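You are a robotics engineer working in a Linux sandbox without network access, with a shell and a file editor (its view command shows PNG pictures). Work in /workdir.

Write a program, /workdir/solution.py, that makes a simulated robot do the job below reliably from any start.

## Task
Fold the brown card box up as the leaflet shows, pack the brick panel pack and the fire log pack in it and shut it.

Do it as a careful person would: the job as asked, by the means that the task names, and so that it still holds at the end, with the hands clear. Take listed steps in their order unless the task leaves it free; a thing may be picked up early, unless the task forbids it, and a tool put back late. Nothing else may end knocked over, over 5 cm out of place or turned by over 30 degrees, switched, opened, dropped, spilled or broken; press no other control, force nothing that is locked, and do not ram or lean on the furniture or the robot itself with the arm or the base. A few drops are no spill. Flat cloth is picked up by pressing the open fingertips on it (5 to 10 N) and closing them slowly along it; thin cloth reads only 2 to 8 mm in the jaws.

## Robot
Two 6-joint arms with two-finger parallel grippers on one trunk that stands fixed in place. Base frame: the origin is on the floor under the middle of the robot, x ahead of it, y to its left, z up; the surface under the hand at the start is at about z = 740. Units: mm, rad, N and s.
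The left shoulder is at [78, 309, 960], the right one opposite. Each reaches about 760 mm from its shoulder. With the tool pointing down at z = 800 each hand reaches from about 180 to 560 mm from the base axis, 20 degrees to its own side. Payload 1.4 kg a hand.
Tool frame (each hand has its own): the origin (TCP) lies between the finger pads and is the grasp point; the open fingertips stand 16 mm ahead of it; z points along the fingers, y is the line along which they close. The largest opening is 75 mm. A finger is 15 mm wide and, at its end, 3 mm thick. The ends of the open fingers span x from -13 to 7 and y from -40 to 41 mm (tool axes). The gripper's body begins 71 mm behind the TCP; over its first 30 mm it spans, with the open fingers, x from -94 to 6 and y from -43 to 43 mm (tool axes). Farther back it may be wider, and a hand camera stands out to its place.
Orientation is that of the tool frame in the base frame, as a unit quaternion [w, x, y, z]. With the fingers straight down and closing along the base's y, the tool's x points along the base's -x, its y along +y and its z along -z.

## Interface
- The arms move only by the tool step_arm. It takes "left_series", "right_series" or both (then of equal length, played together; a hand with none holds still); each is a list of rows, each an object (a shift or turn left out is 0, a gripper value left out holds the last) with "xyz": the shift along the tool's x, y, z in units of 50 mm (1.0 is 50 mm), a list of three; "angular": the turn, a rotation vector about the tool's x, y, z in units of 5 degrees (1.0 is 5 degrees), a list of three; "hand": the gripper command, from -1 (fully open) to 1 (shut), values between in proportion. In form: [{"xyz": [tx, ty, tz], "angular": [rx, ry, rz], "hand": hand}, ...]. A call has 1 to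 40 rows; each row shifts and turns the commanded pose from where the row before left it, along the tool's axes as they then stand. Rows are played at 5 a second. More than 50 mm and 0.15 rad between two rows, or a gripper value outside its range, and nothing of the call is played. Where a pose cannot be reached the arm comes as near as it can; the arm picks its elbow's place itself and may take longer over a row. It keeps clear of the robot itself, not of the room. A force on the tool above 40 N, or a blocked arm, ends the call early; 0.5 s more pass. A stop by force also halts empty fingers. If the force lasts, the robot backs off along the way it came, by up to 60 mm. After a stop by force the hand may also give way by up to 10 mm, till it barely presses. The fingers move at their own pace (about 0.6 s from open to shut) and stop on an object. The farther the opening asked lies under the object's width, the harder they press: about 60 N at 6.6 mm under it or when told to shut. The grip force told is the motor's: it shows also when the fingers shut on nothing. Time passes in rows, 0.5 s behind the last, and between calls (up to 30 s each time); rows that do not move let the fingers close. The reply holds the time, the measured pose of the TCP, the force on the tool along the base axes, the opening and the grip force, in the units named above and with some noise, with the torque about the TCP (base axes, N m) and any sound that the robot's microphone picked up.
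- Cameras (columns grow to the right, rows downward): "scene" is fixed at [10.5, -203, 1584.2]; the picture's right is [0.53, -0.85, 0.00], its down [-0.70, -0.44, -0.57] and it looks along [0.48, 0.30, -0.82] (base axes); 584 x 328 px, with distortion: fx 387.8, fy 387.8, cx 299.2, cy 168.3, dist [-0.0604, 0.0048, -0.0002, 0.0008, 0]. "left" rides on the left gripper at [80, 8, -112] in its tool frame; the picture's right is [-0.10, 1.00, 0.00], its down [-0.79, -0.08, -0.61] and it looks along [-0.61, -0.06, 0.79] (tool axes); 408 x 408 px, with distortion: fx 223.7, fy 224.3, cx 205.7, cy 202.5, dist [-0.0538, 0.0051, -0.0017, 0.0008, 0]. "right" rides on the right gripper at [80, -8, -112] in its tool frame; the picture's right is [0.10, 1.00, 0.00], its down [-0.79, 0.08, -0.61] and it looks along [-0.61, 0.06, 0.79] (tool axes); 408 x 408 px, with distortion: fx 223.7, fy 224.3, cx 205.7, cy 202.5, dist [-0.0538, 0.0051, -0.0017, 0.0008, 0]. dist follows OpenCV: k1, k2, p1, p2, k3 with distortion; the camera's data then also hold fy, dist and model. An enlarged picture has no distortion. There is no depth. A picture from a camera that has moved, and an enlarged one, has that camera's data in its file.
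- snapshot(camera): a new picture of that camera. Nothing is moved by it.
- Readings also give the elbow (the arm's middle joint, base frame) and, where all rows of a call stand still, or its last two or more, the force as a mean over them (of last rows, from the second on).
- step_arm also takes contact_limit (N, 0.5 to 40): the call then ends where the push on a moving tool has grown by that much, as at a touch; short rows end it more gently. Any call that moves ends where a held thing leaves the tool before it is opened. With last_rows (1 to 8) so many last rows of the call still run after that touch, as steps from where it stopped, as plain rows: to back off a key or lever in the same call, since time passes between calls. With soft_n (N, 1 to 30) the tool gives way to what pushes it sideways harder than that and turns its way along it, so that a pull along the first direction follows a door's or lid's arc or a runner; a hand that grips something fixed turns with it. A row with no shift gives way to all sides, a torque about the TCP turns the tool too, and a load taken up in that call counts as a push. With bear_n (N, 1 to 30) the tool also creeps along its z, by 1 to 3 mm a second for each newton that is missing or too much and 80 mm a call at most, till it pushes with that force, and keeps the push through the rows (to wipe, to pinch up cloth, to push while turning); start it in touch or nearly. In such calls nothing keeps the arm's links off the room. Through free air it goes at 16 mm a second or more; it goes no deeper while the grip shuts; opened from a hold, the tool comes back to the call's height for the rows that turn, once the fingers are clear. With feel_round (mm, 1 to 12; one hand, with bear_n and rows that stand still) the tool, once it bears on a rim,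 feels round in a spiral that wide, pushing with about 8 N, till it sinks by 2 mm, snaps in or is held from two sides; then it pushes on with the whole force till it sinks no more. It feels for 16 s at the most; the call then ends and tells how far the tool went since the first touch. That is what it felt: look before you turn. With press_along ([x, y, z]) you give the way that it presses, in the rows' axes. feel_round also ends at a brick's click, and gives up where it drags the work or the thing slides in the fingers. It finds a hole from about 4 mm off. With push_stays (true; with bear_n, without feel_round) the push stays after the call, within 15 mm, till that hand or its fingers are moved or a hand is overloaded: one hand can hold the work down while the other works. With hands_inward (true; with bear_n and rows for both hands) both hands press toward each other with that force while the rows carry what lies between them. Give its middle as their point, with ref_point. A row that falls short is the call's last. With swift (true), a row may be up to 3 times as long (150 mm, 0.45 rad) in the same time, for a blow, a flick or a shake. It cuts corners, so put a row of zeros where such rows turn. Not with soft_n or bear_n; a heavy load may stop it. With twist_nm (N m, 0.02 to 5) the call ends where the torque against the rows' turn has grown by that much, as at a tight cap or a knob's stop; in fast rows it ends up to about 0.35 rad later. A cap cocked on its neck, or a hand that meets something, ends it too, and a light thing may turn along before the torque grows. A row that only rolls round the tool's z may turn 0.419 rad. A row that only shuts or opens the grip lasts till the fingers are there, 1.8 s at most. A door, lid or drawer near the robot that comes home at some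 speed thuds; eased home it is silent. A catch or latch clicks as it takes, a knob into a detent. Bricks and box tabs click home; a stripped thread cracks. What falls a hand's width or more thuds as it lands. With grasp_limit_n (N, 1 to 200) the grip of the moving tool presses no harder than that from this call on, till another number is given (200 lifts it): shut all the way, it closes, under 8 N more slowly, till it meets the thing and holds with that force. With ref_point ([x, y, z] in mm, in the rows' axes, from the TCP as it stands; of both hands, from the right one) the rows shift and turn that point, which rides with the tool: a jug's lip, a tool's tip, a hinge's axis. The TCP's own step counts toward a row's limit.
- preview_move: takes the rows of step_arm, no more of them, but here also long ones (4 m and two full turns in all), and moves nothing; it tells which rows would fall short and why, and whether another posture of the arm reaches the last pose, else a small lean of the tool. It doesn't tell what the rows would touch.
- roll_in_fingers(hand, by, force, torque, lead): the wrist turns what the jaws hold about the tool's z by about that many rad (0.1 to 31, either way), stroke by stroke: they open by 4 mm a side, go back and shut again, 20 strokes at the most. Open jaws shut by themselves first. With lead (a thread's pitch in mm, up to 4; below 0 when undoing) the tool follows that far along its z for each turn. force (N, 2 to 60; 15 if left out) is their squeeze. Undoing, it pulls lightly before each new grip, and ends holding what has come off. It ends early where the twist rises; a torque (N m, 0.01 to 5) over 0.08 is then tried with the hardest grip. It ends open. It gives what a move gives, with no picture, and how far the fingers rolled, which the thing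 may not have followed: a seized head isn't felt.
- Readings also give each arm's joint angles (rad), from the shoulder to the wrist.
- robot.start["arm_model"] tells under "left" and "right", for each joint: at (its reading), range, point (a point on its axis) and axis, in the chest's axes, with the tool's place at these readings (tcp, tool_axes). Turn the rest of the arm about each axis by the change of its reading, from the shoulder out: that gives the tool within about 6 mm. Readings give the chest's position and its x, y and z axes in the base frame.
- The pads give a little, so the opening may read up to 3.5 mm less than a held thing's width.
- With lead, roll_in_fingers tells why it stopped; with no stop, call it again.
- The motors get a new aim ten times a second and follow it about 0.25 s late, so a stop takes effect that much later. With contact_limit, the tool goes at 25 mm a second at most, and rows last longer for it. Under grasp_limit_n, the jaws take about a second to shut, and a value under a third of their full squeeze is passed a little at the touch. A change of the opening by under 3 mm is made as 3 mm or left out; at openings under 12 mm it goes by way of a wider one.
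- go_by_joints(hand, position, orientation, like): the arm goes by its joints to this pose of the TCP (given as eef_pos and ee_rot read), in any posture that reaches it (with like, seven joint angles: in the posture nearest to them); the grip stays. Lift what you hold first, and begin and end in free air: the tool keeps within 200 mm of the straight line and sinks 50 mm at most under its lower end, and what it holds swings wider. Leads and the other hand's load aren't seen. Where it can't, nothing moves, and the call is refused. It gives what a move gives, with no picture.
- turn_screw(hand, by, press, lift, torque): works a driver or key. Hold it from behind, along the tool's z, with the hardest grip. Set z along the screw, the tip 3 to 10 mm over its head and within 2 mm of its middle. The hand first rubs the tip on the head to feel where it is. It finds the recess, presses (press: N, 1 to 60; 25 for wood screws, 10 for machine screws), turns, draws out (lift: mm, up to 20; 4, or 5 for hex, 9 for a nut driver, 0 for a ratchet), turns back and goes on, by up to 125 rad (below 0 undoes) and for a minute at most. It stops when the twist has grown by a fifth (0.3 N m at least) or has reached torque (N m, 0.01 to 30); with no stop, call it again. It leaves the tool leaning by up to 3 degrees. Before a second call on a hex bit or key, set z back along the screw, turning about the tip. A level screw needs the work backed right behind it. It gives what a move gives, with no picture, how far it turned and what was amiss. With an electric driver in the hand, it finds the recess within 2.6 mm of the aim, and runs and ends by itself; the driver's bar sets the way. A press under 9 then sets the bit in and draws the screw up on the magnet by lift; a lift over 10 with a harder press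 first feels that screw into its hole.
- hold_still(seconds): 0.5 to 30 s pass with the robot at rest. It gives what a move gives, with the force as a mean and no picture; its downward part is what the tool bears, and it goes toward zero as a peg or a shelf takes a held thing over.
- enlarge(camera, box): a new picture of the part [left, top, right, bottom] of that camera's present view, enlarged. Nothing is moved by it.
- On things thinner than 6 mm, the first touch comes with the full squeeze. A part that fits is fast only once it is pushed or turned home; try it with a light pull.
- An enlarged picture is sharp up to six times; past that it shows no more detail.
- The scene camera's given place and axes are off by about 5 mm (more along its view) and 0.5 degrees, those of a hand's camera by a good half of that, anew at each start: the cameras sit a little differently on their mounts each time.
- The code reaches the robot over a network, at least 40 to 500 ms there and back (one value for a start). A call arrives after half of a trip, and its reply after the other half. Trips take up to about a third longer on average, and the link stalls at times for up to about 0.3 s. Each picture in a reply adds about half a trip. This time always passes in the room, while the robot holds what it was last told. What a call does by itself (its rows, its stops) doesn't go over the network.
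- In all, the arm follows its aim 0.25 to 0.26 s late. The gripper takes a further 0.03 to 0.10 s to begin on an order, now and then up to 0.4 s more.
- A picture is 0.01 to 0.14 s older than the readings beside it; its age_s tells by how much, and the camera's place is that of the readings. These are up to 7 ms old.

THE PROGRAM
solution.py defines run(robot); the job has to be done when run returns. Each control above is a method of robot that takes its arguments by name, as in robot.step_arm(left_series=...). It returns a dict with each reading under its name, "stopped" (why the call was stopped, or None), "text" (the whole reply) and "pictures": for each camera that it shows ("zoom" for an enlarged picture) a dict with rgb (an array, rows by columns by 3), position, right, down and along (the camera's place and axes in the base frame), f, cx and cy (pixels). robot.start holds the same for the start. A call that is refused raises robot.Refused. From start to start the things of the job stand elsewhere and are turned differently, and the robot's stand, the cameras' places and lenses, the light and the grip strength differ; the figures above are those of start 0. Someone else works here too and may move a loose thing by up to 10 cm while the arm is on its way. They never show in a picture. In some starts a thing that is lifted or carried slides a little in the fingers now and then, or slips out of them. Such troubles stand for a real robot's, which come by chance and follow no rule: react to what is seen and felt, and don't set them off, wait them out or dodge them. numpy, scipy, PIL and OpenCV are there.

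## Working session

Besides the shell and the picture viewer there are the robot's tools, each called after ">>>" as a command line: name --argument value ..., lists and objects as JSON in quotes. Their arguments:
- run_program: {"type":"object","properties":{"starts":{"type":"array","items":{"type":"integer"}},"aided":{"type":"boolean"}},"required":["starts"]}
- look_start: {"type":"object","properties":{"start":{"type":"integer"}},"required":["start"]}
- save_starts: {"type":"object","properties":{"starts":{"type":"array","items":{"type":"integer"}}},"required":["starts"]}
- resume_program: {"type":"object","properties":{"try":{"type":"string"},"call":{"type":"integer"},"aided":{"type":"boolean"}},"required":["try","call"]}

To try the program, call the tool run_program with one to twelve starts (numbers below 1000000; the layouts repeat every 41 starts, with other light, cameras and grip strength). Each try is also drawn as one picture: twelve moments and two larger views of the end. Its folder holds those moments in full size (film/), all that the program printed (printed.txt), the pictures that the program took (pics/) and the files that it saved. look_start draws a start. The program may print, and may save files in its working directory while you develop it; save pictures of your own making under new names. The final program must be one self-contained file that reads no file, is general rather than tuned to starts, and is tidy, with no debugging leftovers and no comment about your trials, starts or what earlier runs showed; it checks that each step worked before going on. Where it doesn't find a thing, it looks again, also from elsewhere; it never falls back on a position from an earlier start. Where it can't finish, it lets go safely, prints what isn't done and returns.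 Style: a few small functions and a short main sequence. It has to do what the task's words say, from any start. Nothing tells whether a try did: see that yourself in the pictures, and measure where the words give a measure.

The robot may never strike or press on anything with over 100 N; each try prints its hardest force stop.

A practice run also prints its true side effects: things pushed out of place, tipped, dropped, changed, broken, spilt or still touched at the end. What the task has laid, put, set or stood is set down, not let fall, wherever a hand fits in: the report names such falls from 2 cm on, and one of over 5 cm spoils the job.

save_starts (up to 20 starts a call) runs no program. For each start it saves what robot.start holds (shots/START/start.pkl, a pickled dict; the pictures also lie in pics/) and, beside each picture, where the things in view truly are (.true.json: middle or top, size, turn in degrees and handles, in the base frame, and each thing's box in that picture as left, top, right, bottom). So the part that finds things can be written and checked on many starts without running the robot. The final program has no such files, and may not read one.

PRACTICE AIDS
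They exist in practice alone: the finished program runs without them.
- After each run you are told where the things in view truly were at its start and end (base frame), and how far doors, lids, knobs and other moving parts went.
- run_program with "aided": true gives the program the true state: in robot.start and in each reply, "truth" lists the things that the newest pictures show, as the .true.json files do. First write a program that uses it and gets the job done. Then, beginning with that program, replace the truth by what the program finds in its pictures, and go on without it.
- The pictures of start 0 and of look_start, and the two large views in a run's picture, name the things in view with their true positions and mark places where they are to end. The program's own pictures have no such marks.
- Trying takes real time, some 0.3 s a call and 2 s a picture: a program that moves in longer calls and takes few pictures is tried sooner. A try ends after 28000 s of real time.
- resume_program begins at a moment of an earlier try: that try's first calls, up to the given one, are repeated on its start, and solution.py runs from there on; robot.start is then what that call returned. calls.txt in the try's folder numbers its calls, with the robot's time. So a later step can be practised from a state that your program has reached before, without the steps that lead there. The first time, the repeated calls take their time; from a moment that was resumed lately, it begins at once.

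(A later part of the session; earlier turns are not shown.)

```bash
cd /workdir; cat src/0*.py src/1*.py 2>/dev/null | head -700
```

```text
"""Fold the card box as the leaflet shows, pack the two packs and shut the lid. Units: mm, N, s; angles in degrees
unless they are joint angles or rotation vectors (rad)."""
import re

import cv2
import numpy as np
from scipy.optimize import least_squares
from scipy.spatial import cKDTree
from scipy.spatial.distance import cdist
from scipy.spatial.transform import Rotation as Rot

TABLE = 740.0
UP = np.array([0.0, 0.0, 1.0])
DOWN = np.diag([-1.0, 1.0, -1.0])       # the tool pointing straight down, its camera toward the robot
TIP = np.array([0.0, 0.0, 16.0])        # the end of the shut fingers in the tool frame


class Failed(Exception):
    """A step did not work and could not be made good."""


def vec(*values):
    return np.array(values, float)


def unit(v):
    return v / (np.linalg.norm(v, axis=-1, keepdims=True) + 1e-12)


def rmat(v):
    return cv2.Rodrigues(np.asarray(v, float))[0]


def rvec(R):
    return Rot.from_matrix(R).as_rotvec()


def rx(angle):
    return rmat([np.radians(angle), 0, 0])


def ry(angle):
    return rmat([0, np.radians(angle), 0])


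def rz(angle):
    return rmat([0, 0, np.radians(angle)])


def cosd(angle):
    return np.cos(np.radians(angle))


def sind(angle):
    return np.sin(np.radians(angle))


# ---------------------------------------------------------------- shapes

THICK = 2.8
PACKS = {'brick panel pack': (81, 48, 16), 'fire log pack': (62, 42, 17)}


def mirrored(half):
    return half + [(u, -v) for u, v in half[::-1]]


def box_panels():
    """name: (parent, a point of the crease, its axis, outline); u runs from the front wall to the lid, v to the left."""
    panels = {
        'floor': (None, (0, 0), (0, 0), mirrored([(-64, 76.5), (64, 76.5)])),
        'front': ('floor', (-64, 0), (0, 1), mirrored([(-115, 77), (-64, 77)])),
        'top': ('front', (-115, 0), (0, 1), mirrored([(-122, 73.5), (-115, 73.5)])),
        'inner': ('top', (-122, 0), (0, 1), mirrored([(-170, 24), (-173, 26.5), (-173, 57.5), (-170, 60),
                                                       (-170, 70.5), (-122, 73.5)])),
        'back': ('floor', (64, 0), (0, -1), mirrored([(64, 76.3), (115, 76.3)])),
        'lid': ('back', (115, 0), (0, -1), mirrored([(115, 72.3), (233, 72.3)])),
        'tuck': ('lid', (233, 0), (0, -1), mirrored([(233, 66.5), (275.5, 55)]))}
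    ear = [(61, 79.5), (119.4, 79.5), (119.4, 114.8), (100, 125.2), (61, 125.2)]
    wing = [(121.3, 72), (226, 72), (210, 114.3), (168, 114.3), (153, 106.2), (139.7, 97.8), (130.5, 89.8), (124.4, 81.3)]
    for s, name in ((1, 'left'), (-1, 'right')):
        panels[name + ' side'] = ('floor', (0, 76.5 * s), (s, 0), [(u, v * s) for u, v in
                                                                    [(-61, 76.5), (61, 76.5), (61, 127.3), (-61, 127.3)]])
        panels[name + ' front ear'] = (name + ' side', (-61, 0), (0, 1), [(-u, v * s) for u, v in ear])
        panels[name + ' back ear'] = (name + ' side', (61, 0), (0, -1), [(u, v * s) for u, v in ear])
        panels[name + ' wing'] = ('lid', (0, 72 * s), (s, 0), [(u, v * s) for u, v in wing])
    return panels


PANELS = box_panels()
SLOTS = [[(-59, 23.5 * s), (-54.5, 23.5 * s), (-54.5, 60 * s), (-59, 60 * s)] for s in (1, -1)]


def panel_frames(angles):
    """name: (R, t) that takes the panel from the flat blank to its place in the box frame."""
    frames = {'floor': (np.eye(3), np.zeros(3))}
    for name, (parent, point, axis, _) in PANELS.items():
        if parent:
            (R, t), point = frames[parent], vec(*point, THICK / 2)
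            turn = rmat(vec(*axis, 0) * np.radians(angles.get(name, 0)))
            frames[name] = (R @ turn, t + R @ (point - turn @ point))
    return frames


def crease(name, angles, along=0):
    """A point of the panel's crease, and the way in which the panel points when flat and when folded square."""
    parent, point, axis, _ = PANELS[name]
    R, t = panel_frames(angles)[parent]
    return R @ (vec(*point, THICK / 2) + along * np.abs(vec(*axis, 0))) + t, R @ np.cross(UP, vec(*axis, 0)), R @ UP


def project(pic, P, pose=None):
    pos, R = pose if pose is not None else cam_pose(pic)
    d = (P - pos) @ R
    z = np.maximum(d[..., 2], 1e-3)
    x, y = d[..., 0] / z, d[..., 1] / z
    if 'dist' in pic:
        k1, k2, p1, p2 = pic['dist'][:4]
        r2 = np.minimum(x * x + y * y, 4.0)
        g = 1 + k1 * r2 + k2 * r2 * r2
        x, y = x * g + 2 * p1 * x * y + p2 * (r2 + 2 * x * x), y * g + p1 * (r2 + 2 * y * y) + 2 * p2 * x * y
    return np.stack([pic['f'] * x + pic['cx'], pic.get('fy', pic['f']) * y + pic['cy']], -1)


def cam_pose(pic):
    return np.array(pic['position']), Rot.from_matrix(np.array([pic['right'], pic['down'], pic['along']]).T).as_matrix()


def block(xs, ys, zs):
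    return np.array([(x, y, z) for x in xs for y in ys for z in zs], float)


def hand_solids(opening):
    """The hand as convex pieces, in tool axes from the tip."""
    sections = [(0, -5, 3), (-26, -29, 6), (-48, -50, 15), (-65, -93, 23.5), (-82, -93, 23.5)]   # z, least x, thickness
    solids = [np.vstack([block((x, 6.5), (s * opening / 2, s * (opening / 2 + t)), (z,)) for z, x, t in pair])
              for s in (1, -1) for pair in zip(sections, sections[1:])]
    return solids + [block((-90, 7), (-44, 44), (-78, -102)), block((-93, -15), (-29, 29), (-102, -160))]


CAMERA_SOLIDS = [block((60, 108), (-30, 30), (-112, -160)), block((-20, 80), (-8, 8), (-140, -160))]


def tool(lean_x=0, lean_y=0, roll=0):
    """Tool axes: rolled from DOWN, then with the wrist leaning by so much toward x and y."""
    return rmat(np.radians(vec(-lean_y, lean_x, 0))) @ rz(roll) @ DOWN


def crosswise(*attitude):
    """Such tool axes of the room, in the frame of the box when it lies crosswise with its lid to the left."""
    return rz(-90) @ tool(*attitude)


def foremost(R, way, y=(-3, 3)):
    """The corner of the fingers' end that lies foremost along the way, from the tip."""
    corners = block((-5, 6.5), y, (0,)) @ R.T
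    return corners[np.argmax(corners @ way)]


# ---------------------------------------------------------------- arms

JOINTS = [0, 1, 3, 4, 5, 6]
STIFFNESS = vec(80, 80, 80, 10, 10, 10) * 1000          # N mm / rad
SLACK = np.radians([0.16, 0.03, 0, 0.08, 0.12, 0.12])   # half the play between a motor and its link
DEAD_BAND = np.radians([0.5, 1.3, 0.9, 0.75, 0.8, 0.6])  # first guess of how far friction keeps a joint from its aim


class Arm:
    """One arm: its kinematics, its calibration, and rows that make up for the friction in its joints."""

    def __init__(self, cell, side, start):
        self.cell, self.side, self.sign = cell, side, 1 if side == 'left' else -1
        model, chest = start['arm_model'][side], np.array(start['chest position'])
        self.rest = np.array(model['at'])[JOINTS]
        self.limits = np.array(model['range'])[JOINTS]
        self.points = np.array(model['point'])[JOINTS] + chest
        self.axes = unit(np.array(model['axis'])[JOINTS])
        self.rest_R = Rot.from_matrix(np.array(model['tool_axes']).T).as_matrix()
        self.rest_tip = np.array(model['tcp']) + chest + self.rest_R @ TIP
        position, R = cam_pose(start['pictures'][side])
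        self.mount = self.given_mount = (self.rest_R.T @ (position - self.rest_tip), self.rest_R.T @ R)
        self.offset = np.zeros(6)                       # true joint angles less the readings
        self.base = (np.zeros(3), np.eye(3))            # how the arm's foot is truly shifted and tilted
        self.lag = np.array([-DEAD_BAND, DEAD_BAND])    # aim less reading after a move backward, forward
        self.goal = self.rest.copy()                    # where the joints are meant to be (as read)
        self.aim = self.rest.copy()                     # where they are told to be
        self.way = np.zeros(6)                          # the way in which each joint last went
        self.turned = self.rest.copy()                  # where it began to go that way
        self.load = np.zeros(6)                         # how far its aim lies beyond its goal, to push
        self.grip = 75.0

    @property
    def other(self):
        return self.cell.arms[self.sign > 0]

    def fk(self, q):
        """Tip, tool axes, and a point and the axis of each joint."""
        R, t, points, axes = np.eye(3), np.zeros(3), [], []
        for point, axis, turn in zip(self.points, self.axes, q - self.rest):
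            points.append(R @ point + t)
            axes.append(R @ axis)
            Ri = rmat(axis * turn)
            t, R = t + R @ (point - Ri @ point), R @ Ri
        return R @ self.rest_tip + t, R @ self.rest_R, np.array(points), np.array(axes)

    def truly(self, q):
        """What fk gives, for the arm as it truly stands at these readings."""
        sag = vec(0, 0.007 * np.sin(q[1]), 0, 0.013 * np.sin(q[1:4].sum()) * np.sin(q[4]), 0, 0)
        tip, R, points, axes = self.fk(q + self.offset + sag)
        foot, (shift, tilt) = self.points[0], self.base
        return foot + shift + tilt @ (tip - foot), tilt @ R, foot + shift + (points - foot) @ tilt.T, axes @ tilt.T

    def ik(self, p, R, q, margin=0.06):
        """Joint readings near q that truly put the tip at (p, R), and by how many mm they miss it."""
        low, high = self.limits[:, 0] + margin, self.limits[:, 1] - margin
        low[2] = 0.42
        for _ in range(40):
            tip, axes_now, points, axes = self.truly(q)
            error = np.r_[p - tip, 150 * cv2.Rodrigues(R @ axes_now.T)[0].ravel()]
            if np.linalg.norm(error) < 0.05:
                break
            J = np.vstack([np.cross(axes, tip - points).T, 150 * axes.T])
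            step = np.linalg.solve(J.T @ J + 30 * np.eye(6), J.T @ error)
            before, q = q, np.clip(q + step * min(1, 0.5 / np.abs(step).max()), low, high)
            if np.abs(q - before).max() < 1e-4:
                break
        return q, np.linalg.norm(error)

    def motors(self):
        return np.array(self.cell.last[self.side + '_joint angles'])[JOINTS]

    def joints(self):
        return np.clip(self.turned, self.motors() - SLACK, self.motors() + SLACK)

    def pose(self):
        return self.truly(self.joints())[:2]

    def meant(self):
        return self.truly(self.goal)[:2]

    def camera(self, q):
        tip, R = self.truly(q)[:2]
        return tip + R @ self.mount[0], R @ self.mount[1]

    def line(self, poses, pace, tolerance=3):
        """Joint goals along straight lines through the poses, pace mm apart."""
        (p0, R0), q, goals = self.meant(), self.goal, []
        for p, R in poses:
            R = R0 if R is None else R
            turn = rvec(R0.T @ R)
            n = int(max(1, np.ceil(np.linalg.norm(p - p0) / pace), np.ceil(np.linalg.norm(turn) / min(0.1, pace / 150))))
            for s in np.arange(1, n + 1) / n:
                q, miss = self.ik(p0 + (p - p0) * s, R0 @ rmat(turn * s), q)
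                if miss > tolerance:
                    raise Failed(f'the {self.side} arm cannot reach {np.round(p)}')
                goals.append(q)
            p0, R0 = p, R
        return goals

    def sweep(self, q, pace=35):
        """Joint goals on the straight way in joint space to q, easing out."""
        poses = [self.fk(self.goal + (q - self.goal) * s)[:2] for s in np.linspace(0, 1, 9)]
        length = max(max(np.linalg.norm(b[0] - a[0]) / pace, np.linalg.norm(rvec(a[1].T @ b[1])) / 0.1)
                     for a, b in zip(poses, poses[1:])) * 8
        shares = np.arange(1, int(length) + 2) / (int(length) + 1)
        shares = np.r_[shares[:-1], 1 - shares[0] / 3, 1]
        return [self.goal + (q - self.goal) * s for s in shares]

    def command(self, aim, grip):
        """The rows of step_arm that take the commanded pose to these joint angles."""
        start, (p0, R0), (p1, R1) = self.aim, self.fk(self.aim)[:2], self.fk(aim)[:2]
        count, rows = 1 + int(max(np.linalg.norm(p1 - p0) / 46, np.linalg.norm(rvec(R0.T @ R1)) / 0.14)), []
        for share in np.arange(1, count + 1) / count:
            p1, R1 = self.fk(start + (aim - start) * share)[:2]
            rows.append({'xyz': list(R0.T @ (p1 - R1 @ TIP - p0 + R0 @ TIP) / 50), 'angular': list(np.degrees(rvec(R0.T @ R1)) / 5)})
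            p0, R0 = p1, R1
        self.aim = aim
        if grip is not None:
            rows[0]['hand'] = 1 - grip / 37.5
        return rows

    def rows(self, goals, push=None):
        """Rows that take the joints through the goals, led by the friction's lag, pushing with the force `push`."""
        rows = []
        for q in goals:
            tip, _, points, axes = self.truly(q)
            load = np.zeros(6) if push is None else np.cross(axes, tip - points) @ push / STIFFNESS
            step, strain = q - self.goal, load - self.load
            way = np.where(np.abs(step) > 4e-4, np.sign(step), np.where(np.abs(strain) > 2e-3, np.sign(strain), self.way))
            self.turned, self.way, self.load = np.where(way != self.way, self.goal, self.turned), way, load
            lead = load + self.lag.mean(0) + way * (self.lag[1] - self.lag[0]) / 2
            rows.append([np.clip(q + lead, self.limits[:, 0] + 0.02, self.limits[:, 1] - 0.02), None])
            self.goal = q
        return rows

    def run(self, goals, push=None, grip=None, rest=1):
        self.cell.play({self: self.with_grip(self.rows(goals, push), grip)}, rest)

    def clasp(self, force):
        """Shut the fingers with that force; tells the opening."""
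        self.cell.play({self: self.with_grip([], 0)}, rest=7, grasp_limit_n=force)
        return self.cell.last[self.side + '_gripper_width']

    def with_grip(self, rows, grip=None):
        if grip is not None:
            rows = rows or [[self.aim, None]]
            rows[0][1] = self.grip = float(np.clip(grip, 0, 75))
        return rows

    def start_afresh(self):
        """In free air: make the commanded pose the measured one, since after a stop it is not known for sure."""
        last, here = self.cell.last, self.motors()
        self.cell.last = self.cell.robot.go_by_joints(hand=self.side, position=last[self.side + '_eef_pos'],
                                                      orientation=last[self.side + '_ee_rot'], like=last[self.side + '_joint angles'])
        self.aim, self.goal = here, self.motors()

    def learn(self):
        """After a move through free air: note how far each joint lags its aim."""
        lag = self.aim - self.joints()
        for j in np.flatnonzero(self.way):
            k = int(self.way[j] > 0)
            guess = self.way[j] * DEAD_BAND[j]
            self.lag[k, j] += 0.7 * (np.clip(lag[j], guess - 0.02, guess + 0.02) - self.lag[k, j])

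    def settle(self, tolerance=1.2, tries=4):
        """In free air: nudge the joints till the tip is where it is meant to be."""
        goal = self.goal
        for _ in range(tries):
            self.learn()
            if np.linalg.norm(self.pose()[0] - self.meant()[0]) < tolerance:
                break
            now = self.joints()
            self.goal = np.where(np.abs(goal - now) > 0.0015, now, goal)
            self.run([goal], rest=2)

    def move(self, *poses, pace=12, push=None, grip=None, settle=False):
        self.run(self.line(poses, pace), push, grip)
        if settle:
            self.settle()

    def travel(self, p, R, grip=None, settle=True):
        q, miss = min((self.ik(p, R, seed) for seed in (self.goal, self.rest)), key=lambda found: max(found[1], 0.5))
        if miss > 3:
            raise Failed(f'the {self.side} arm cannot reach {np.round(p)}')
        self.run(self.sweep(q), grip=grip, rest=2)
        if settle:
            self.settle()

    def reaches(self, poses):
        q = self.rest
        for p, R in poses:
            q, miss = self.ik(p, R, q, margin=0.16)
            if miss > 0.5:
                return False
        return True

    def rows_through(self, steps, pace):
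        """Rows through the steps (position, axes, force[, opening]) of the box frame."""
        cell, rows = self.cell, []
        for p, R, push, *grip in steps:
            goals = self.line([(cell.at(*p), None if R is None else cell.turn @ R)], pace)
            rows += self.with_grip(self.rows(goals, cell.turn @ push), *grip)
        return rows

    def follow(self, steps, pace=12, rest=1):
        self.cell.play({self: self.rows_through(steps, pace)}, rest)

    def insist(self, way, force, most):
        """Push harder along the way till the tip is where it is meant to be; tells how far short it stays."""
        (tip, _, points, axes), way = self.truly(self.goal), self.cell.turn @ way
        give = np.sum((np.cross(axes, tip - points) @ way) ** 2 / STIFFNESS)
        while (short := (tip - self.pose()[0]) @ way) > 1.5 and force < most:
            force = min(most, force + max(0.5, short / give))
            self.run([self.goal], push=way * force, rest=2)
        return short
```

```bash
cd /workdir; cat src/20_cell.py src/25_sight.py src/28_moves.py
```

```text
class Cell:
    """The robot with both arms, its last readings, and what is known of the things on the table."""

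    def __init__(self, robot):
        self.robot, self.last = robot, robot.start
        self.left, self.right = Arm(self, 'left', robot.start), Arm(self, 'right', robot.start)
        self.arms = (self.left, self.right)
        self.origin, self.turn = vec(450, 0, TABLE), np.eye(3)   # the box frame, till the box is found
        self.angles = dict.fromkeys(PANELS, 0.0)
        self.packs = {}                                          # name: [x, y, heading]
        self.obstacles = np.zeros((0, 3))
        self.near, self.edge = 0.0, 500.0                        # x of the table's near edge, y of its left one
        self.places = {}                                         # where the box is to lie for each part of the work
        self.middle = 0.0                                        # y of the place where the box is folded
        self.white = {}                                          # camera: the colour of the table
        self.sessions = []                                       # the calibration's looks at the blank
        self.clicks = 0

    def play(self, series, rest=1, **options):
        """Play each arm's [aim, opening] together. What slides out between the fingers is no reason to stop."""
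        count = max(map(len, series.values())) + rest
        series = {arm: rows + [[rows[-1][0], None]] * (count - len(rows)) for arm, rows in series.items()}
        done = 0
        while done < count:
            calls, ends, aims = {arm.side + '_series': [] for arm in series}, [], [arm.aim for arm in series]
            while done + len(ends) < count and max(ends, default=0) < 36:
                parts = [arm.command(*rows[done + len(ends)]) for arm, rows in series.items()]
                for rows, part in zip(calls.values(), parts):
                    rows += part + [{'xyz': [0, 0, 0]}] * (max(map(len, parts)) - len(part))
                ends.append(len(rows))
            try:
                self.last = self.robot.step_arm(**calls, **options)
            except self.robot.Refused as refusal:
                for arm, aim in zip(series, aims):
                    arm.aim = aim
                raise Failed(f'a move was refused: {refusal}')
            self.clicks += self.last['text'].count('click')
            stop = self.last['stopped']
            if stop or 'out of reach' in self.last['text']:
                row = re.search(r'row (\d+)', stop or self.last['text'])
                done += sum(end < int(row.group(1)) for end in ends) if row else len(ends) - 1
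                series = {arm: series.get(arm, [[arm.aim, None]] * count) for arm in self.arms}
                for arm, rows in series.items():                 # a stop leaves both arms aiming where they stand
                    arm.aim = arm.motors() if stop else rows[min(done, count - 1)][0]
                if not stop or 'left the tool' not in stop:
                    raise Failed('a move was stopped: ' + (stop or 'out of reach'))
            else:
                done += len(ends)

    def wait(self, seconds):
        self.last = self.robot.hold_still(seconds=seconds)

    def at(self, *p):
        return self.origin + self.turn @ vec(*p)

    def local(self, p):
        return (p - self.origin) @ self.turn

    @property
    def heading(self):
        return np.degrees(np.arctan2(self.turn[1, 0], self.turn[0, 0]))

    @property
    def place(self):
        return vec(*self.origin[:2], self.heading)

    @place.setter
    def place(self, place):
        self.origin, self.turn = vec(*place[:2], TABLE), rz(place[2])


# ---------------------------------------------------------------- seeing

def sample(image, xy, interpolation=cv2.INTER_LINEAR):
    xy = xy.astype(np.float32)
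    return cv2.remap(image, xy[..., 0], xy[..., 1], interpolation)


def ramp(value, low, high):
    return np.clip((value - low) / (high - low), 0, 1)


class View:
    """A new picture, the place of its camera, and its colours against those of the table."""

    def __init__(self, cell, arm=None):
        camera = arm.side if arm else 'scene'
        self.pic = cell.robot.snapshot(camera=camera)['pictures'][camera]
        self.arm, self.joints = arm, arm and arm.joints()
        self.pose = arm.camera(self.joints) if arm else cam_pose(self.pic)
        self.hidden = np.zeros(self.pic['rgb'].shape[:2], np.uint8)
        for solid in hand_solids(arm.grip) if arm else []:
            outline = project(self.pic, np.c_[solid[:, :2], np.maximum(solid[:, 2], -125)], arm.mount)
            cv2.fillConvexPoly(self.hidden, cv2.convexHull(outline.clip(-999, 999).astype(np.int32)), 1)
        self.hidden = cv2.dilate(self.hidden, np.ones((15, 15)))
        self.measure(cell.white, camera)

    def measure(self, whites, camera):
        tone = np.log(cv2.GaussianBlur(self.pic['rgb'].astype(np.float32), (0, 0), 0.7) + 8)
        if camera not in whites:
            grey = tone[(np.ptp(tone, axis=-1) < 0.3) & (self.hidden == 0)]
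            whites[camera] = np.median(grey[grey.sum(1) > np.percentile(grey.sum(1), 60)], 0)
        r, g, b = np.moveaxis(tone - whites[camera], -1, 0)
        self.warm, self.red, self.light = r - b, r - g, (r + g + b) / 3

    def likeness(self, thing):
        """For each pixel, up to 1 where it has the thing's colour; for card, down to -1 where it is grey."""
        if thing == 'brick panel pack':
            return ramp(self.red, 0.12, 0.25) * ramp(2 * self.red - self.warm, 0.04, 0.17)
        if thing == 'fire log pack':
            return ramp(-self.red, 0.03, 0.13) * ramp(-self.light, 0.2, 0.5)
        grey = (1 - ramp(np.abs(self.warm), 0.08, 0.34)) * (1 - ramp(np.abs(self.red), 0.08, 0.2))
        card = ramp(self.warm, 0.08, 0.34) * ramp(self.warm - 2 * self.red, -0.12, -0.02)
        return (card - grey) * ramp(self.light, -1.4, -1.1)

    def values(self, image, points):
        """What the image holds where these points are seen; 0 where they are out of sight."""
        ahead = (points - self.pose[0]) @ self.pose[1]
        xy = project(self.pic, points, self.pose)
        xy[ahead[..., 2] < 0.6 * np.linalg.norm(ahead[..., :2], axis=-1)] = -9
        return sample((image * (self.hidden == 0)).astype(np.float32), xy)


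def grid(centre, half, step):
    """Points on the table in a square round the centre; rows run along y."""
    ticks = np.arange(-(half // step), half // step + 1) * step
    x, y = np.meshgrid(centre[0] + ticks, centre[1] + ticks)
    return np.stack([x, y, np.full_like(x, TABLE, float)], -1)


class Chart:
    """A view's likeness to a thing, spread out on the table's plane."""

    def __init__(self, view, thing, centre, half, step):
        points = grid(centre, half, step)
        self.weight, self.corner, self.step = view.values(view.likeness(thing), points), points[0, 0, :2], step
        self.eye, self.labelled = view.pose[0], thing in PACKS

    def silhouette(self, faces):
        """1 where the faces are seen; a pack's last face is its white label, and counts -1."""
        mask = np.zeros(self.weight.shape, np.float32)
        for face in faces:
            value = -1 if self.labelled and face is faces[-1] else 1
            flat = self.eye[:2] + (face - self.eye)[:, :2] * (self.eye[2] - TABLE) / np.maximum(self.eye[2] - face[:, 2:], 20)
            cv2.fillPoly(mask, [np.round((flat - self.corner) / self.step * 16).astype(np.int32)], value, shift=4)
        return mask

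    def match(self, faces):
        """The area of the thing's colour, less that of other colours, in the silhouette of these faces."""
        return float(np.vdot(self.weight, self.silhouette(faces))) * self.step ** 2


def placed(faces, place):
    turn = rz(place[2]).T
    return [face @ turn + vec(*place[:2], TABLE) for face in faces]


def search(views, thing, faces, centre, reach, headings, step=4):
    """The place [x, y, heading] within reach of the centre where the faces cover most of the thing's colour."""
    half = reach + 1.5 * np.abs(np.vstack(faces)).max()
    charts, points = [Chart(view, thing, centre, half, step) for view in views], grid(centre, half, step)[..., :2]
    near, found = np.abs(points - centre[:2]).max(-1) <= reach, []
    for heading in headings:
        there = placed(faces, (*centre[:2], heading))
        match = sum(cv2.filter2D(chart.weight, -1, chart.silhouette(there), borderType=cv2.BORDER_CONSTANT)
                    for chart in charts)[near]
        found.append((match.max(), *points[near][match.argmax()], heading))
    return vec(*max(found)[1:])


def climb(score, x, steps):
    """Pattern search from x for the highest score, with ever finer steps."""
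    best = score(x)
    for scale in (1, 0.5, 0.25, 0.125):
        for _ in range(12):
            before = best
            for step in np.diag(steps) * scale:
                best, x = max([(best, x), (score(x + step), x + step), (score(x - step), x - step)], key=lambda pair: pair[0])
            if best == before:
                break
    return x, best


def box_faces(angles):
    frames = panel_frames(angles)
    return [np.c_[panel[3], np.full(len(panel[3]), THICK / 2)] @ frames[name][0].T + frames[name][1]
            for name, panel in PANELS.items()]


def locate_box(cell, views, names=(), reach=130, turns=range(-48, 49, 6)):
    """Find the box, and how far the named panels are folded; these keep their angles where they can't be seen.
    Tells how well the pictures bear it out, from -1 to 1."""
    names, expected = list(names), vec(*[cell.angles[name] for name in names])
    place = search(views, 'card', box_faces(cell.angles), cell.place, reach, cell.heading + np.array(turns))
    charts = [Chart(view, 'card', place, 350, 1.25) for view in views]

    def faces(x):
        return placed(box_faces({**cell.angles, **dict(zip(names, x[3:]))}), x)

    def score(x):
        there = faces(x)
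        return sum(chart.match(there) for chart in charts) - 4 * np.abs(x[3:] - expected).sum() + 50 * x[3:].clip(max=0).sum()

    fits = []
    for start in (place, cell.place):
        x = np.r_[start, expected]
        for i in list(range(3, len(x))) * 2:
            x = max((np.r_[x[:i], angle, x[i + 1:]] for angle in [x[i], *range(0, 130, 8)]), key=score)
        fits.append(climb(score, x, [4, 4, 2] + [8] * len(names)))
    x = max(fits, key=lambda fit: fit[1])[0]
    cell.place = x[:3]
    cell.angles.update(zip(names, x[3:]))
    under = np.concatenate([chart.weight[chart.silhouette(faces(x)) > 0] for chart in charts])
    return under.sum() / (np.abs(under).sum() + 0.1 * len(under) + 1)


def pack_faces(name):
    """Its top, its sides if they are coloured, and its label."""
    corners = block((-0.5, 0.5), (-0.5, 0.5), (0, 1)) * PACKS[name]
    top, *sides = (corners[list(face)] for face in ((1, 3, 7, 5), (0, 1, 3, 2), (4, 5, 7, 6), (0, 1, 5, 4), (2, 3, 7, 6)))
    return [top, top * [0.42, 1, 1]] if name == 'brick panel pack' else [top, *sides, top * [0.85, 0.78, 1]]


def locate_pack(cell, views, name, centre, reach):
    """Look for the pack within reach of the centre; tells whether it is there."""
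    faces = pack_faces(name)
    place = search(views, name, faces, centre, reach, range(0, 180, 10), step=3)
    if np.abs(cell.local(vec(*place[:2], TABLE))[:2]).max() < 64:
        faces = [face + THICK * UP for face in faces]
    place = search(views, name, faces, place, 24, range(0, 180, 4), step=1.5)
    charts = [Chart(view, name, place, 100, 0.8) for view in views]
    place, _ = climb(lambda x: sum(chart.match(placed(faces, x)) for chart in charts), place, [2, 2, 3])
    there = placed(faces, place)
    cell.seen = share = max(chart.match(there) / np.sum(chart.silhouette(there) > 0) / chart.step ** 2 for chart in charts)
    if found := share > (0.42 if name == 'brick panel pack' else 0.2):
        cell.packs[name] = place
    return found


def table_end(view, points):
    """Of these rows of points, which lead off the table, the one on its edge; the last one if none is seen to be."""
    grey = view.values(-view.likeness('card'), points) > 0.7
    light = view.values(view.light, points)
    usable = grey[:-4] & grey[4:] & (light[:-4] > -0.4)
    drop = np.where(usable, light[:-4] - light[4:], 0).clip(-0.5, 0.5).sum(1) / np.maximum(usable.sum(1), 20)
    return points[2 + drop.argmax() if drop.max() > 0.14 else -1, 0]


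def map_obstacles(cell, views):
    """Points in what stands on the table beside the box and the packs: where no view sees the bare table behind.
    Thin parts don't show, so everything is taken to be 70 mm high at least."""
    floor = grid((520, -290), 300, 5)
    bare = [cv2.erode(((view.likeness('card') < -0.6) & (view.light > -0.6) & (view.hidden == 0)).astype(np.uint8), np.ones((7, 7)))
            for view in views]
    known = np.zeros(floor.shape[:2], np.uint8)
    for face in placed(box_faces(cell.angles), cell.place) + [placed(pack_faces(name), at)[0] for name, at in cell.packs.items()]:
        cv2.fillPoly(known, [np.round((face[:, :2] - floor[0, 0, :2]) / 5).astype(np.int32)], 1)

    def covered(height):
        return np.all([view.values(mask, floor + UP * height) < 0.5 for view, mask in zip(views, bare)], 0)

    seen = sum(view.values(np.ones_like(view.light), floor) > 0.5 for view in views) >= 2
    solid = seen & covered(10) & (cv2.dilate(known, np.ones((9, 9))) == 0)
    solid, points = cv2.morphologyEx(solid.astype(np.uint8), cv2.MORPH_OPEN, np.ones((3, 3))) > 0, []
    for height in range(5, 230, 10):
        solid &= height < 70 or covered(height)
        points.append(floor[solid] + UP * height)
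    return np.vstack(points)


# ---------------------------------------------------------------- getting about

def room(arm, q, opening):
    """How far hand and forearm are from what stands on the table, from the table and from the robot itself."""
    tip, R, joints, _ = arm.truly(q)
    solids = hand_solids(opening) + CAMERA_SOLIDS
    low, high = (np.array([end(solid, 0) for solid in solids])[:, None] for end in (np.min, np.max))

    def gap(points):
        local = (points - tip) @ R
        return np.linalg.norm(np.maximum(np.maximum(low - local, local - high), 0), axis=-1).min(initial=999)

    corners = np.vstack(solids)
    corners = corners[corners[:, 2] < -55] @ R.T + tip
    near = arm.cell.obstacles[np.linalg.norm(arm.cell.obstacles - joints[4], axis=1) < 300]
    forearm = cdist(np.linspace(joints[2], joints[4], 16), near).min(initial=999) - 44
    upper_arm = gap(np.r_[np.linspace(joints[1], joints[2], 8), np.linspace(joints[1], joints[1] - 130 * UP, 5)]) - 82
    stand = np.hypot(np.maximum(corners[:, 0] - 148, 0), np.maximum(corners[:, 2] - 828, 0)).min() - 26
    return min(gap(near), forearm, upper_arm, stand, corners[:, 2].min() - TABLE + 5)


def within_reach(arm, R, *points):
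    """These tool axes, leaning toward the arm's foot as far as it takes to reach all the points (box frame)."""
    cell = arm.cell
    back = unit((cell.local(arm.points[0]) - points[0]) * [1, 1, 0])
    for lean in range(0, 45, 3):
        leaning = rmat(np.cross(UP, back) * np.radians(lean)) @ R
        if arm.reaches([(cell.at(*p - 12 * back), cell.turn @ leaning) for p in points]):
            return leaning
    return R


def rise(arm, height):
    """Straight up to that height, or as nearly so as the arm can."""
    p = arm.meant()[0]
    if (left := TABLE + height - p[2]) > 1:
        arm.run(arm.line([(p + UP * min(10, left), None), (p + UP * left, None)], 20, tolerance=np.inf))


def go(arm, p, R, height, grip=0):
    """Up to that height, over, and down to the point p of the box frame."""
    cell, over = arm.cell, vec(*p[:2], height)
    rise(arm, height)
    arm.travel(cell.at(*over), cell.turn @ within_reach(arm, R, over), grip=grip, settle=False)
    arm.move((cell.at(*p), cell.turn @ R), pace=20, settle=True)


def hold(arm, u, v, R, height=75, force=20):
    """Press the shut fingers on the card."""
    R = within_reach(arm, R, vec(u, v, 0), vec(u, v, height))
    p = vec(u, v, THICK - foremost(R, -UP)[2])
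    go(arm, p + 7 * UP, R, height)
    arm.follow([(p, None, -UP * f) for f in (1, force / 2, force)], pace=4)


def post(arm, x, y, azimuth, lean, height=285):
    """Go high above the table, with the camera looking toward the azimuth."""
    p, leaning = vec(x, y, TABLE + height), [rz(azimuth) @ tool(-lean - more) for more in range(0, 30, 2)]
    if np.linalg.norm(arm.meant()[0] - p) < 1 and arm.grip == 75:
        return
    rise(arm, 95)
    arm.travel(p, next((R for R in leaning if arm.reaches([(p, R)])), leaning[-1]), grip=75, settle=False)


def away(arm):
    s = arm.sign
    post(arm, 310, s * (max(s * arm.cell.middle, s * arm.cell.origin[1] - 20) + 250), -25 * s, 21)


def peer(arm):
    arm.cell.wait(0.6)
    return View(arm.cell, arm)


def overview(cell, aside=0):
    """Both hands' views of the place where the box is folded."""
    for arm in sorted(cell.arms, key=lambda arm: -arm.meant()[0][2]):
        post(arm, 310, cell.middle + aside + 170 * arm.sign, -45 * arm.sign, 21)
    cell.wait(0.6)
    return [View(cell, arm) for arm in cell.arms]


def look(cell, names=()):
    """See where the box is and how far the named panels are folded."""
    for aside in (0, 50, -50):
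        if locate_box(cell, overview(cell, aside), names) > 0.6:
            return
    raise Failed('the box is not to be seen')


def let_go(cell):
    """Take the load off both hands, open them and lift them clear."""
    for arm in cell.arms:
        arm.goal = arm.joints()
        for step in (lambda: arm.run([arm.goal], rest=2),
                     lambda: arm.run([], grip=cell.last[arm.side + '_gripper_width'] + 16, rest=3),
                     lambda: rise(arm, 130), arm.start_afresh):
            try:
                step()
            except (Failed, cell.robot.Refused) as trouble:
                arm.goal = arm.joints()
                print(trouble)
```

```bash
cd /workdir; cat src/30_calib.py src/40_packs.py
```

```text
# ---------------------------------------------------------------- calibration on the flat blank

def flat_outline(step=4):
    """Points on the outline of the flat blank, their outward normals, and whether they face open table."""
    sheet = np.zeros((2400, 4000), np.uint8)
    outlines = [panel[3] for panel in PANELS.values()]
    for outline, value in [(o, 1) for o in outlines] + [(o, 0) for o in SLOTS]:
        cv2.fillPoly(sheet, [np.round((np.array(outline) + [190, 150]) * 8).astype(np.int32)], value)

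    def card(p):
        return sheet[int((p[1] + 150) * 8), int((p[0] + 190) * 8)]

    points, normals, clear = [], [], []
    for outline in outlines + SLOTS:
        for a, b in zip(np.array(outline, float), np.roll(outline, -1, 0)):
            count, normal = int(np.linalg.norm(b - a) / step), unit(vec(b[1] - a[1], a[0] - b[0]))
            for p in a + np.outer((np.arange(count) + 0.5) / max(count, 1), b - a):
                if card(p - normal) != card(p + normal):
                    out = normal if card(p - normal) else -normal
                    points.append([*p, THICK])
                    normals.append([*out, 0])
                    clear.append(not card(p + 6 * out))
    return np.array(points), np.array(normals), np.array(clear)


FLAT = flat_outline()


PLACE_SPREAD = (30, 30, 6)


def fit_flat(cell, view):
    """The camera's pose in the frame of the flat blank, from the blank's edges; None if too few of them are found."""
    (points, normals, clear), pic, hidden = FLAT, view.pic, view.hidden
    rgb, pose = pic['rgb'].astype(np.float32), (cell.local(view.pose[0]), cell.turn.T @ view.pose[1])
    coarse = cv2.GaussianBlur((rgb[..., 0] - rgb[..., 2]) / (rgb.sum(-1) + 30), (0, 0), 0.7)
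    fine = cv2.GaussianBlur(rgb[..., 0] - rgb[..., 2], (0, 0), 0.6) / 400

    def moved(x):
        return pose[0] + x[:3], rmat(x[3:]) @ pose[1]

    x = np.zeros(6)
    for radius in (30, 22, 14, 8, 5, 3, 2, 2):
        uv = project(pic, points, moved(x))
        along = project(pic, points + np.cross(normals, UP), moved(x)) - uv
        out = unit(np.c_[along[:, 1], -along[:, 0]])
        out *= np.sign(((project(pic, points + normals, moved(x)) - uv) * out).sum(1))[:, None]
        seen = (uv > 3).all(1) & (uv < np.array(fine.shape[::-1]) - 4).all(1) & (clear | (radius < 6))
        seen &= ((points - moved(x)[0]) @ moved(x)[1][:, 2] > 20) & (sample(hidden, uv[None], cv2.INTER_NEAREST)[0] == 0)
        steps = np.arange(-radius - 1, radius + 1.1, 0.25)
        grid = uv[:, None] + steps[None, :, None] * out[:, None]
        profile = sample(coarse if radius > 2 else fine, grid)
        drop = (profile[:, :-8] - profile[:, 8:]) * (sample(hidden, grid, cv2.INTER_NEAREST)[:, 4:-4] == 0)
        best = np.argmax(drop * (1 - 0.4 * np.abs(steps[4:-4]) / radius), 1)
        use = seen & (drop[np.arange(len(best)), best] > 0.03)
        if use.sum() < 25:
            return None
        target = uv + steps[4:-4][best, None] * out

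        def misfit(x):
            return np.r_[((project(pic, points[use], moved(x)) - target[use]) * out[use]).sum(1), x[:3] / 20, x[3:] / 0.08]

        result = least_squares(misfit, x, loss='cauchy', f_scale=max(0.4, radius / 5), x_scale=[1, 1, 1, .005, .005, .005])
        x = result.x
    return moved(x) if np.sum(np.abs(misfit(x)[:-6]) < 0.8) > max(60, 0.6 * seen.sum()) else None


def solve_calibration(cell, sessions):
    """Joint offsets, camera mounts and arm feet that best explain the sessions, each of them a place of the blank
    and the looks (view, camera in the box frame) taken of it. Tells the last session's misfit, in expected errors."""
    spread = np.r_[np.tile([.015, .02, .03, .035, .035, .03, 2, 2, 2, .005, .005, .005, 6, 6, 6, .01, .01], 2),
                   np.tile(PLACE_SPREAD, len(sessions))]

    def misfit(x):
        y, errors = x * spread, [x]
        for arm, z in zip(cell.arms, y[:34].reshape(2, -1)):
            arm.offset, arm.base = z[:6], (z[12:15], rmat([*z[15:], 0]))
            arm.mount = (arm.given_mount[0] + z[6:9], rmat(z[9:12]) @ arm.given_mount[1])
        for (place, looks), change in zip(sessions, y[34:].reshape(-1, 3)):
            cell.place = place + change
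            for view, (position, R) in looks:
                p, axes = view.arm.camera(view.joints)
                lever = -view.arm.mount[0] @ view.arm.mount[1]
                errors += [(p + axes @ lever - cell.at(*position + R @ lever)) / 0.6, rvec(axes @ (cell.turn @ R).T) / 0.004]
        return np.concatenate(errors)

    errors = misfit(least_squares(misfit, np.zeros(len(spread))).x)
    return np.sqrt(np.mean(errors[-6 * len(sessions[-1][1]):] ** 2))


def looks_at_blank(arm):
    """Pictures of the flat blank with the hand turned every way, and where each was truly taken from."""
    cell, looks = arm.cell, []
    heading = np.degrees(np.arctan2(*(cell.origin - arm.points[0])[1::-1]))
    for u, v, z, *attitude in [(0, 0, 130, -20, 0, 0), (60, 40, 70, -12, 33, 40), (-40, 60, 60, -10, -28, -40),
                               (60, -40, 60, -10, 0, -70), (-30, -40, 60, -45, 0, 0), (0, 40, 50, 0, 10, 70)]:
        R = rz(heading) @ tool(*attitude)
        for back in range(0, 150, 30):
            p = cell.at(u, v, z) - rz(heading)[:, 0] * back
            q, miss = arm.ik(p, R, arm.goal, margin=0.12)
            if miss < 1:
                break
        if miss < 1 and room(arm, q, 0) > 8:
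            arm.travel(p, R, grip=0)
            view = peer(arm)
            looks.append((view, fit_flat(cell, view)))
    away(arm)
    return [look for look in looks if look[1]]


def calibrate(cell):
    """Find the flat blank, and use it to learn where the hands and their cameras truly are."""
    for attempt in range(4):
        views = overview(cell, aside=(0, 90, -90, 0)[attempt])
        if locate_box(cell, views + [View(cell)], reach=300, turns=range(-180, 180, 5)) < 0.3:
            continue
        for arm in cell.arms:
            away(arm)
        left, right = looks_at_blank(cell.left), looks_at_blank(cell.right)
        sessions = cell.sessions + [(cell.place, left + right)]
        if min(len(left), len(right)) >= 3 and solve_calibration(cell, sessions) < 2.5:
            cell.sessions = sessions
            return
    raise Failed('the flat box was not found')


# ---------------------------------------------------------------- the packs

def survey(cell):
    """The right hand's views of the table beside the box."""
    arm, views = cell.right, []
    rise(arm, 150)
    for spot in ((330, -70, 10, 28), (330, -280, 0, 24), (310, -450, 25, 26), (300, -380, 0, 6, 220)):
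        post(arm, *spot)
        views.append(peer(arm))
    return views


def find_pack(cell, name, views=None):
    """Look for the pack all over the table, and if need be from other places."""
    for more in (lambda: views or survey(cell), lambda: overview(cell) + [View(cell)], lambda: survey(cell)):
        if locate_pack(cell, more(), name, vec(490, cell.middle - 190), 330):
            return
    raise Failed(f'the {name} is not to be seen')


def still_there(arm, name):
    """A look from where the hand is; tells whether the pack lies where it is believed to."""
    before = arm.cell.packs[name]
    return locate_pack(arm.cell, [peer(arm)], name, before, 24) and np.linalg.norm((arm.cell.packs[name] - before)[:2]) < 14


def leaning_over(arm, p, side, roll):
    """Joint readings and tool axes with the fingers' end on p, leaning toward the arm's foot as far as it takes."""
    out = unit((p - arm.points[0]) * [1, 1, 0])
    azimuth, q = np.degrees(np.arctan2(out[1], out[0])), arm.rest
    for lean in range(max(0, int(out @ (p - arm.points[0]) - 540) // 5), 66, 3):
        R = rz(azimuth) @ tool(-lean, side, roll)
        q, miss = arm.ik(p + 12 * out + 30 * UP, R, q, margin=0.16)
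        if miss < 0.5:
            return arm.ik(p, R, q)[0], R
    return None


def drag_route(arm, name, spot):
    """Poses for the fingertips that slide the pack to the spot, with the most room for the pack and for the arm."""
    cell = arm.cell
    start, top = cell.packs[name], TABLE + PACKS[name][2]
    outline = placed(pack_faces(name), (0, 0, start[2]))[0][:, :2]
    outline = np.linspace(outline, np.roll(outline, 1, 0), 5).reshape(-1, 2)
    others = [np.linspace(face, np.roll(face, 1, 0), 8).reshape(-1, 3)
              for other, at in cell.packs.items() if other != name for face in placed(pack_faces(other), at)[:1]]
    fixed = cKDTree(np.vstack([cell.obstacles[cell.obstacles[:, 2] < top]] + others)[:, :2])
    blank = cKDTree((FLAT[0] @ cell.turn.T + cell.origin)[:, :2])
    routes = []
    for via in [(start[:2] + spot) / 2] + list(block(range(260, 680, 30), range(-450, 120, 30), [0])[:, :2]):
        legs = [np.linspace(a, b, int(np.linalg.norm(b - a) / 20) + 2) for a, b in ((start[:2], via), (via, spot))]
        route = np.r_[legs[0], legs[1][1:]]
        gaps = [tree.query(route[2:, None] + outline)[0].min(1) for tree in (fixed, blank)]
        routes.append((-3 * np.sum(ramp(gaps[0], 22, 2) ** 3) * 5 - np.sum(ramp(gaps[1], 12, 2)) - 0.3 * len(route), route))
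    plans = []
    for merit, route in sorted(routes, key=lambda pair: -pair[0])[:24:3]:
        for side, roll in ((0, 0), (0, -45), (0, 45), (0, -90), (0, 90), (20, 0), (20, -45), (20, -90), (20, 90)):
            poses, least = [], 25
            for x, y in route:
                found = leaning_over(arm, vec(x, y, top), side, roll)
                least = min(least, room(arm, found[0], 0)) if found else 0
                if least < 4:
                    break
                poses.append((vec(x, y, top) - foremost(found[1], -UP), found[1]))
            else:
                plans.append((merit + least - side / 10 - abs(roll) / 90, least, poses))
                if least == 25:
                    break
        if plans and max(plan[1] for plan in plans) > 20:
            break
    if not plans:
        raise Failed(f'there is no way to fetch the {name}')
    return max(plans, key=lambda plan: plan[0])[2]


def come_down(arm, p, R, grip):
    """From high above everything, straight down to p."""
    rise(arm, 200)
    back = unit((arm.points[0] - p) * [1, 1, 0])
    over = [vec(*p[:2], TABLE + 200) + back * b for b in range(0, 200, 20)]
    arm.travel(next((point for point in over if arm.reaches([(point, R)])), p + 50 * UP), R, grip=grip, settle=False)
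    arm.move((p + 25 * UP, R), (p, R), pace=25, settle=True)


def slide_pack(arm, name, spot, force=6):
    """Slide the pack to the spot with the shut fingertips pressed on its top."""
    cell, route = arm.cell, drag_route(arm, name, spot)
    away(arm.other)
    come_down(arm, route[0][0] + 22 * UP, route[0][1], 0)
    if not still_there(arm, name):
        return
    route = drag_route(arm, name, spot)
    p, R = route[0]
    arm.move((p + 7 * UP, R), settle=True)
    rows = [row for f in (1, force / 2, force, force) for row in arm.rows(arm.line([(p, R)], 4), -UP * f)]
    for p, R in route[1:]:
        rows += arm.rows(arm.line([(p, R)], 14), force * (0.2 * unit((p - arm.meant()[0]) * [1, 1, 0]) - UP))
    cell.play({arm: rows}, rest=2)
    arm.move(*[(arm.pose()[0] + UP * z, None) for z in (4, 12, 90)], pace=20)
    cell.packs[name] = np.r_[spot, cell.packs[name][2]]


def grasp_axes(arm, place):
    """The room for the open hand, and its axes, that suit best to take a pack at that place across its width."""
    p, options = vec(*place[:2], TABLE + 3.5), []
    for roll in (place[2] + 90) % 180 - 90 + vec(0, 180, -180):
        R = tool(0, 0, roll)
        if abs(roll) < 135 and arm.reaches([(p, R), (p + 90 * UP, R)]):
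            options.append((min(room(arm, arm.ik(p, R, arm.rest)[0], 75), 30) - abs(roll) / 30, R))
    return max(options, key=lambda option: option[0], default=(-99, None))


def park(cell, name, y):
    """Bring the pack to a place out of the box's way, from which it can be picked up."""
    stuck = False
    for _ in range(6):
        place = cell.packs[name]
        spots = [vec(x, y + dy) for x in np.maximum(range(325, 260, -10), cell.near + 42) for dy in (0, -20)]
        spot = max(spots, key=lambda spot: grasp_axes(cell.right, (*spot, place[2]))[0] + spot[0] / 10 + spot[1] / 10)
        if np.linalg.norm(place[:2] - spot) < 30 and grasp_axes(cell.right, place)[0] > 3:
            return
        arm = cell.right
        if stuck or not leaning_over(arm, vec(*place[:2], TABLE + 30), 0, -90):
            arm, spot = cell.left, place[:2] + 70 * unit(arm.points[0, :2] - place[:2])
        try:
            slide_pack(arm, name, spot)
            stuck = False
        except Failed as trouble:
            print(trouble)
            let_go(cell)
            stuck = not stuck
        if not locate_pack(cell, [peer(arm)], name, cell.packs[name], 50):
            find_pack(cell, name)
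    raise Failed(f'the {name} could not be brought near')


def in_box(cell, name):
    corners = cell.local(placed(pack_faces(name), cell.packs[name])[0])
    return corners[:, 0].min() > -49 and corners[:, 0].max() < 58 and np.abs(corners[:, 1]).max() < 66


def put_in(cell, name, v):
    """Take the pack across its width, carry it low to the box, lift it over the wall and set it down."""
    arm, width = cell.right, PACKS[name][1]
    R = grasp_axes(arm, cell.packs[name])[1]
    if R is None:
        raise Failed(f'the {name} lies out of reach')
    come_down(arm, vec(*cell.packs[name][:2], TABLE + 62), R, 75)
    if not still_there(arm, name):
        return
    p, R = vec(*cell.packs[name][:2], TABLE + 3.5), grasp_axes(arm, cell.packs[name])[1]
    if np.abs(cell.local(p)[:2]).max() < 64:
        p[2] += THICK
    arm.move((p + 24 * UP, R), settle=True)
    arm.move((p, R), pace=8, settle=True)
    if abs(arm.clasp(12) - width) > 5:
        raise Failed(f'the {name} was not gripped')
    halfway = R if R[0, 0] < 0 < -R[1, 0] else DOWN
    R, low, high = tool(), 3.5 + 10, 3.5 + 66
    if cell.local(p)[0] < -140:
        arm.move((p + UP * (24 if cell.local(p)[0] < -350 else 10), None), pace=10)
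        arm.follow([(vec(-200, 60, cell.local(arm.meant()[0])[2]), cell.turn.T @ halfway, 0 * UP),
                    (vec(-125, 35, low), R, 0 * UP)], pace=20)
    arm.follow([(vec(*cell.local(arm.meant()[0])[:2], high), None, 0 * UP), (vec(3, v, high), R, 0 * UP),
                (vec(3, v, 20), R, 0 * UP)], pace=20)
    arm.settle()
    held = abs(cell.last['right_gripper_width'] - width) < 5
    if held:
        arm.follow([(vec(3, v, THICK + 3.5), R, -UP * f) for f in (0, 1.5)], pace=5, rest=2)
        cell.packs[name] = np.r_[cell.at(3, v, 0)[:2], cell.heading]
        arm.run([arm.goal], grip=width + 8, rest=3)
    rise(arm, 90)


def look_in(cell):
    """The right hand's view from straight above the box."""
    arm = cell.right
    go(arm, vec(40, 0, 130), within_reach(arm, tool(), vec(40, 0, 130)), 130, grip=75)
    return peer(arm)


def pack(cell, name, v):
    for _ in range(5):
        try:
            bring(cell, cell.places['lid'])
            away(cell.left)
            put_in(cell, name, v)
        except Failed as trouble:
            print(trouble)
            let_go(cell)
        look(cell)
        away(cell.left)
        if not locate_pack(cell, [look_in(cell)], name, cell.origin, 55):
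            find_pack(cell, name)
        elif in_box(cell, name):
            return
    raise Failed(f'the {name} is not in the box')
```

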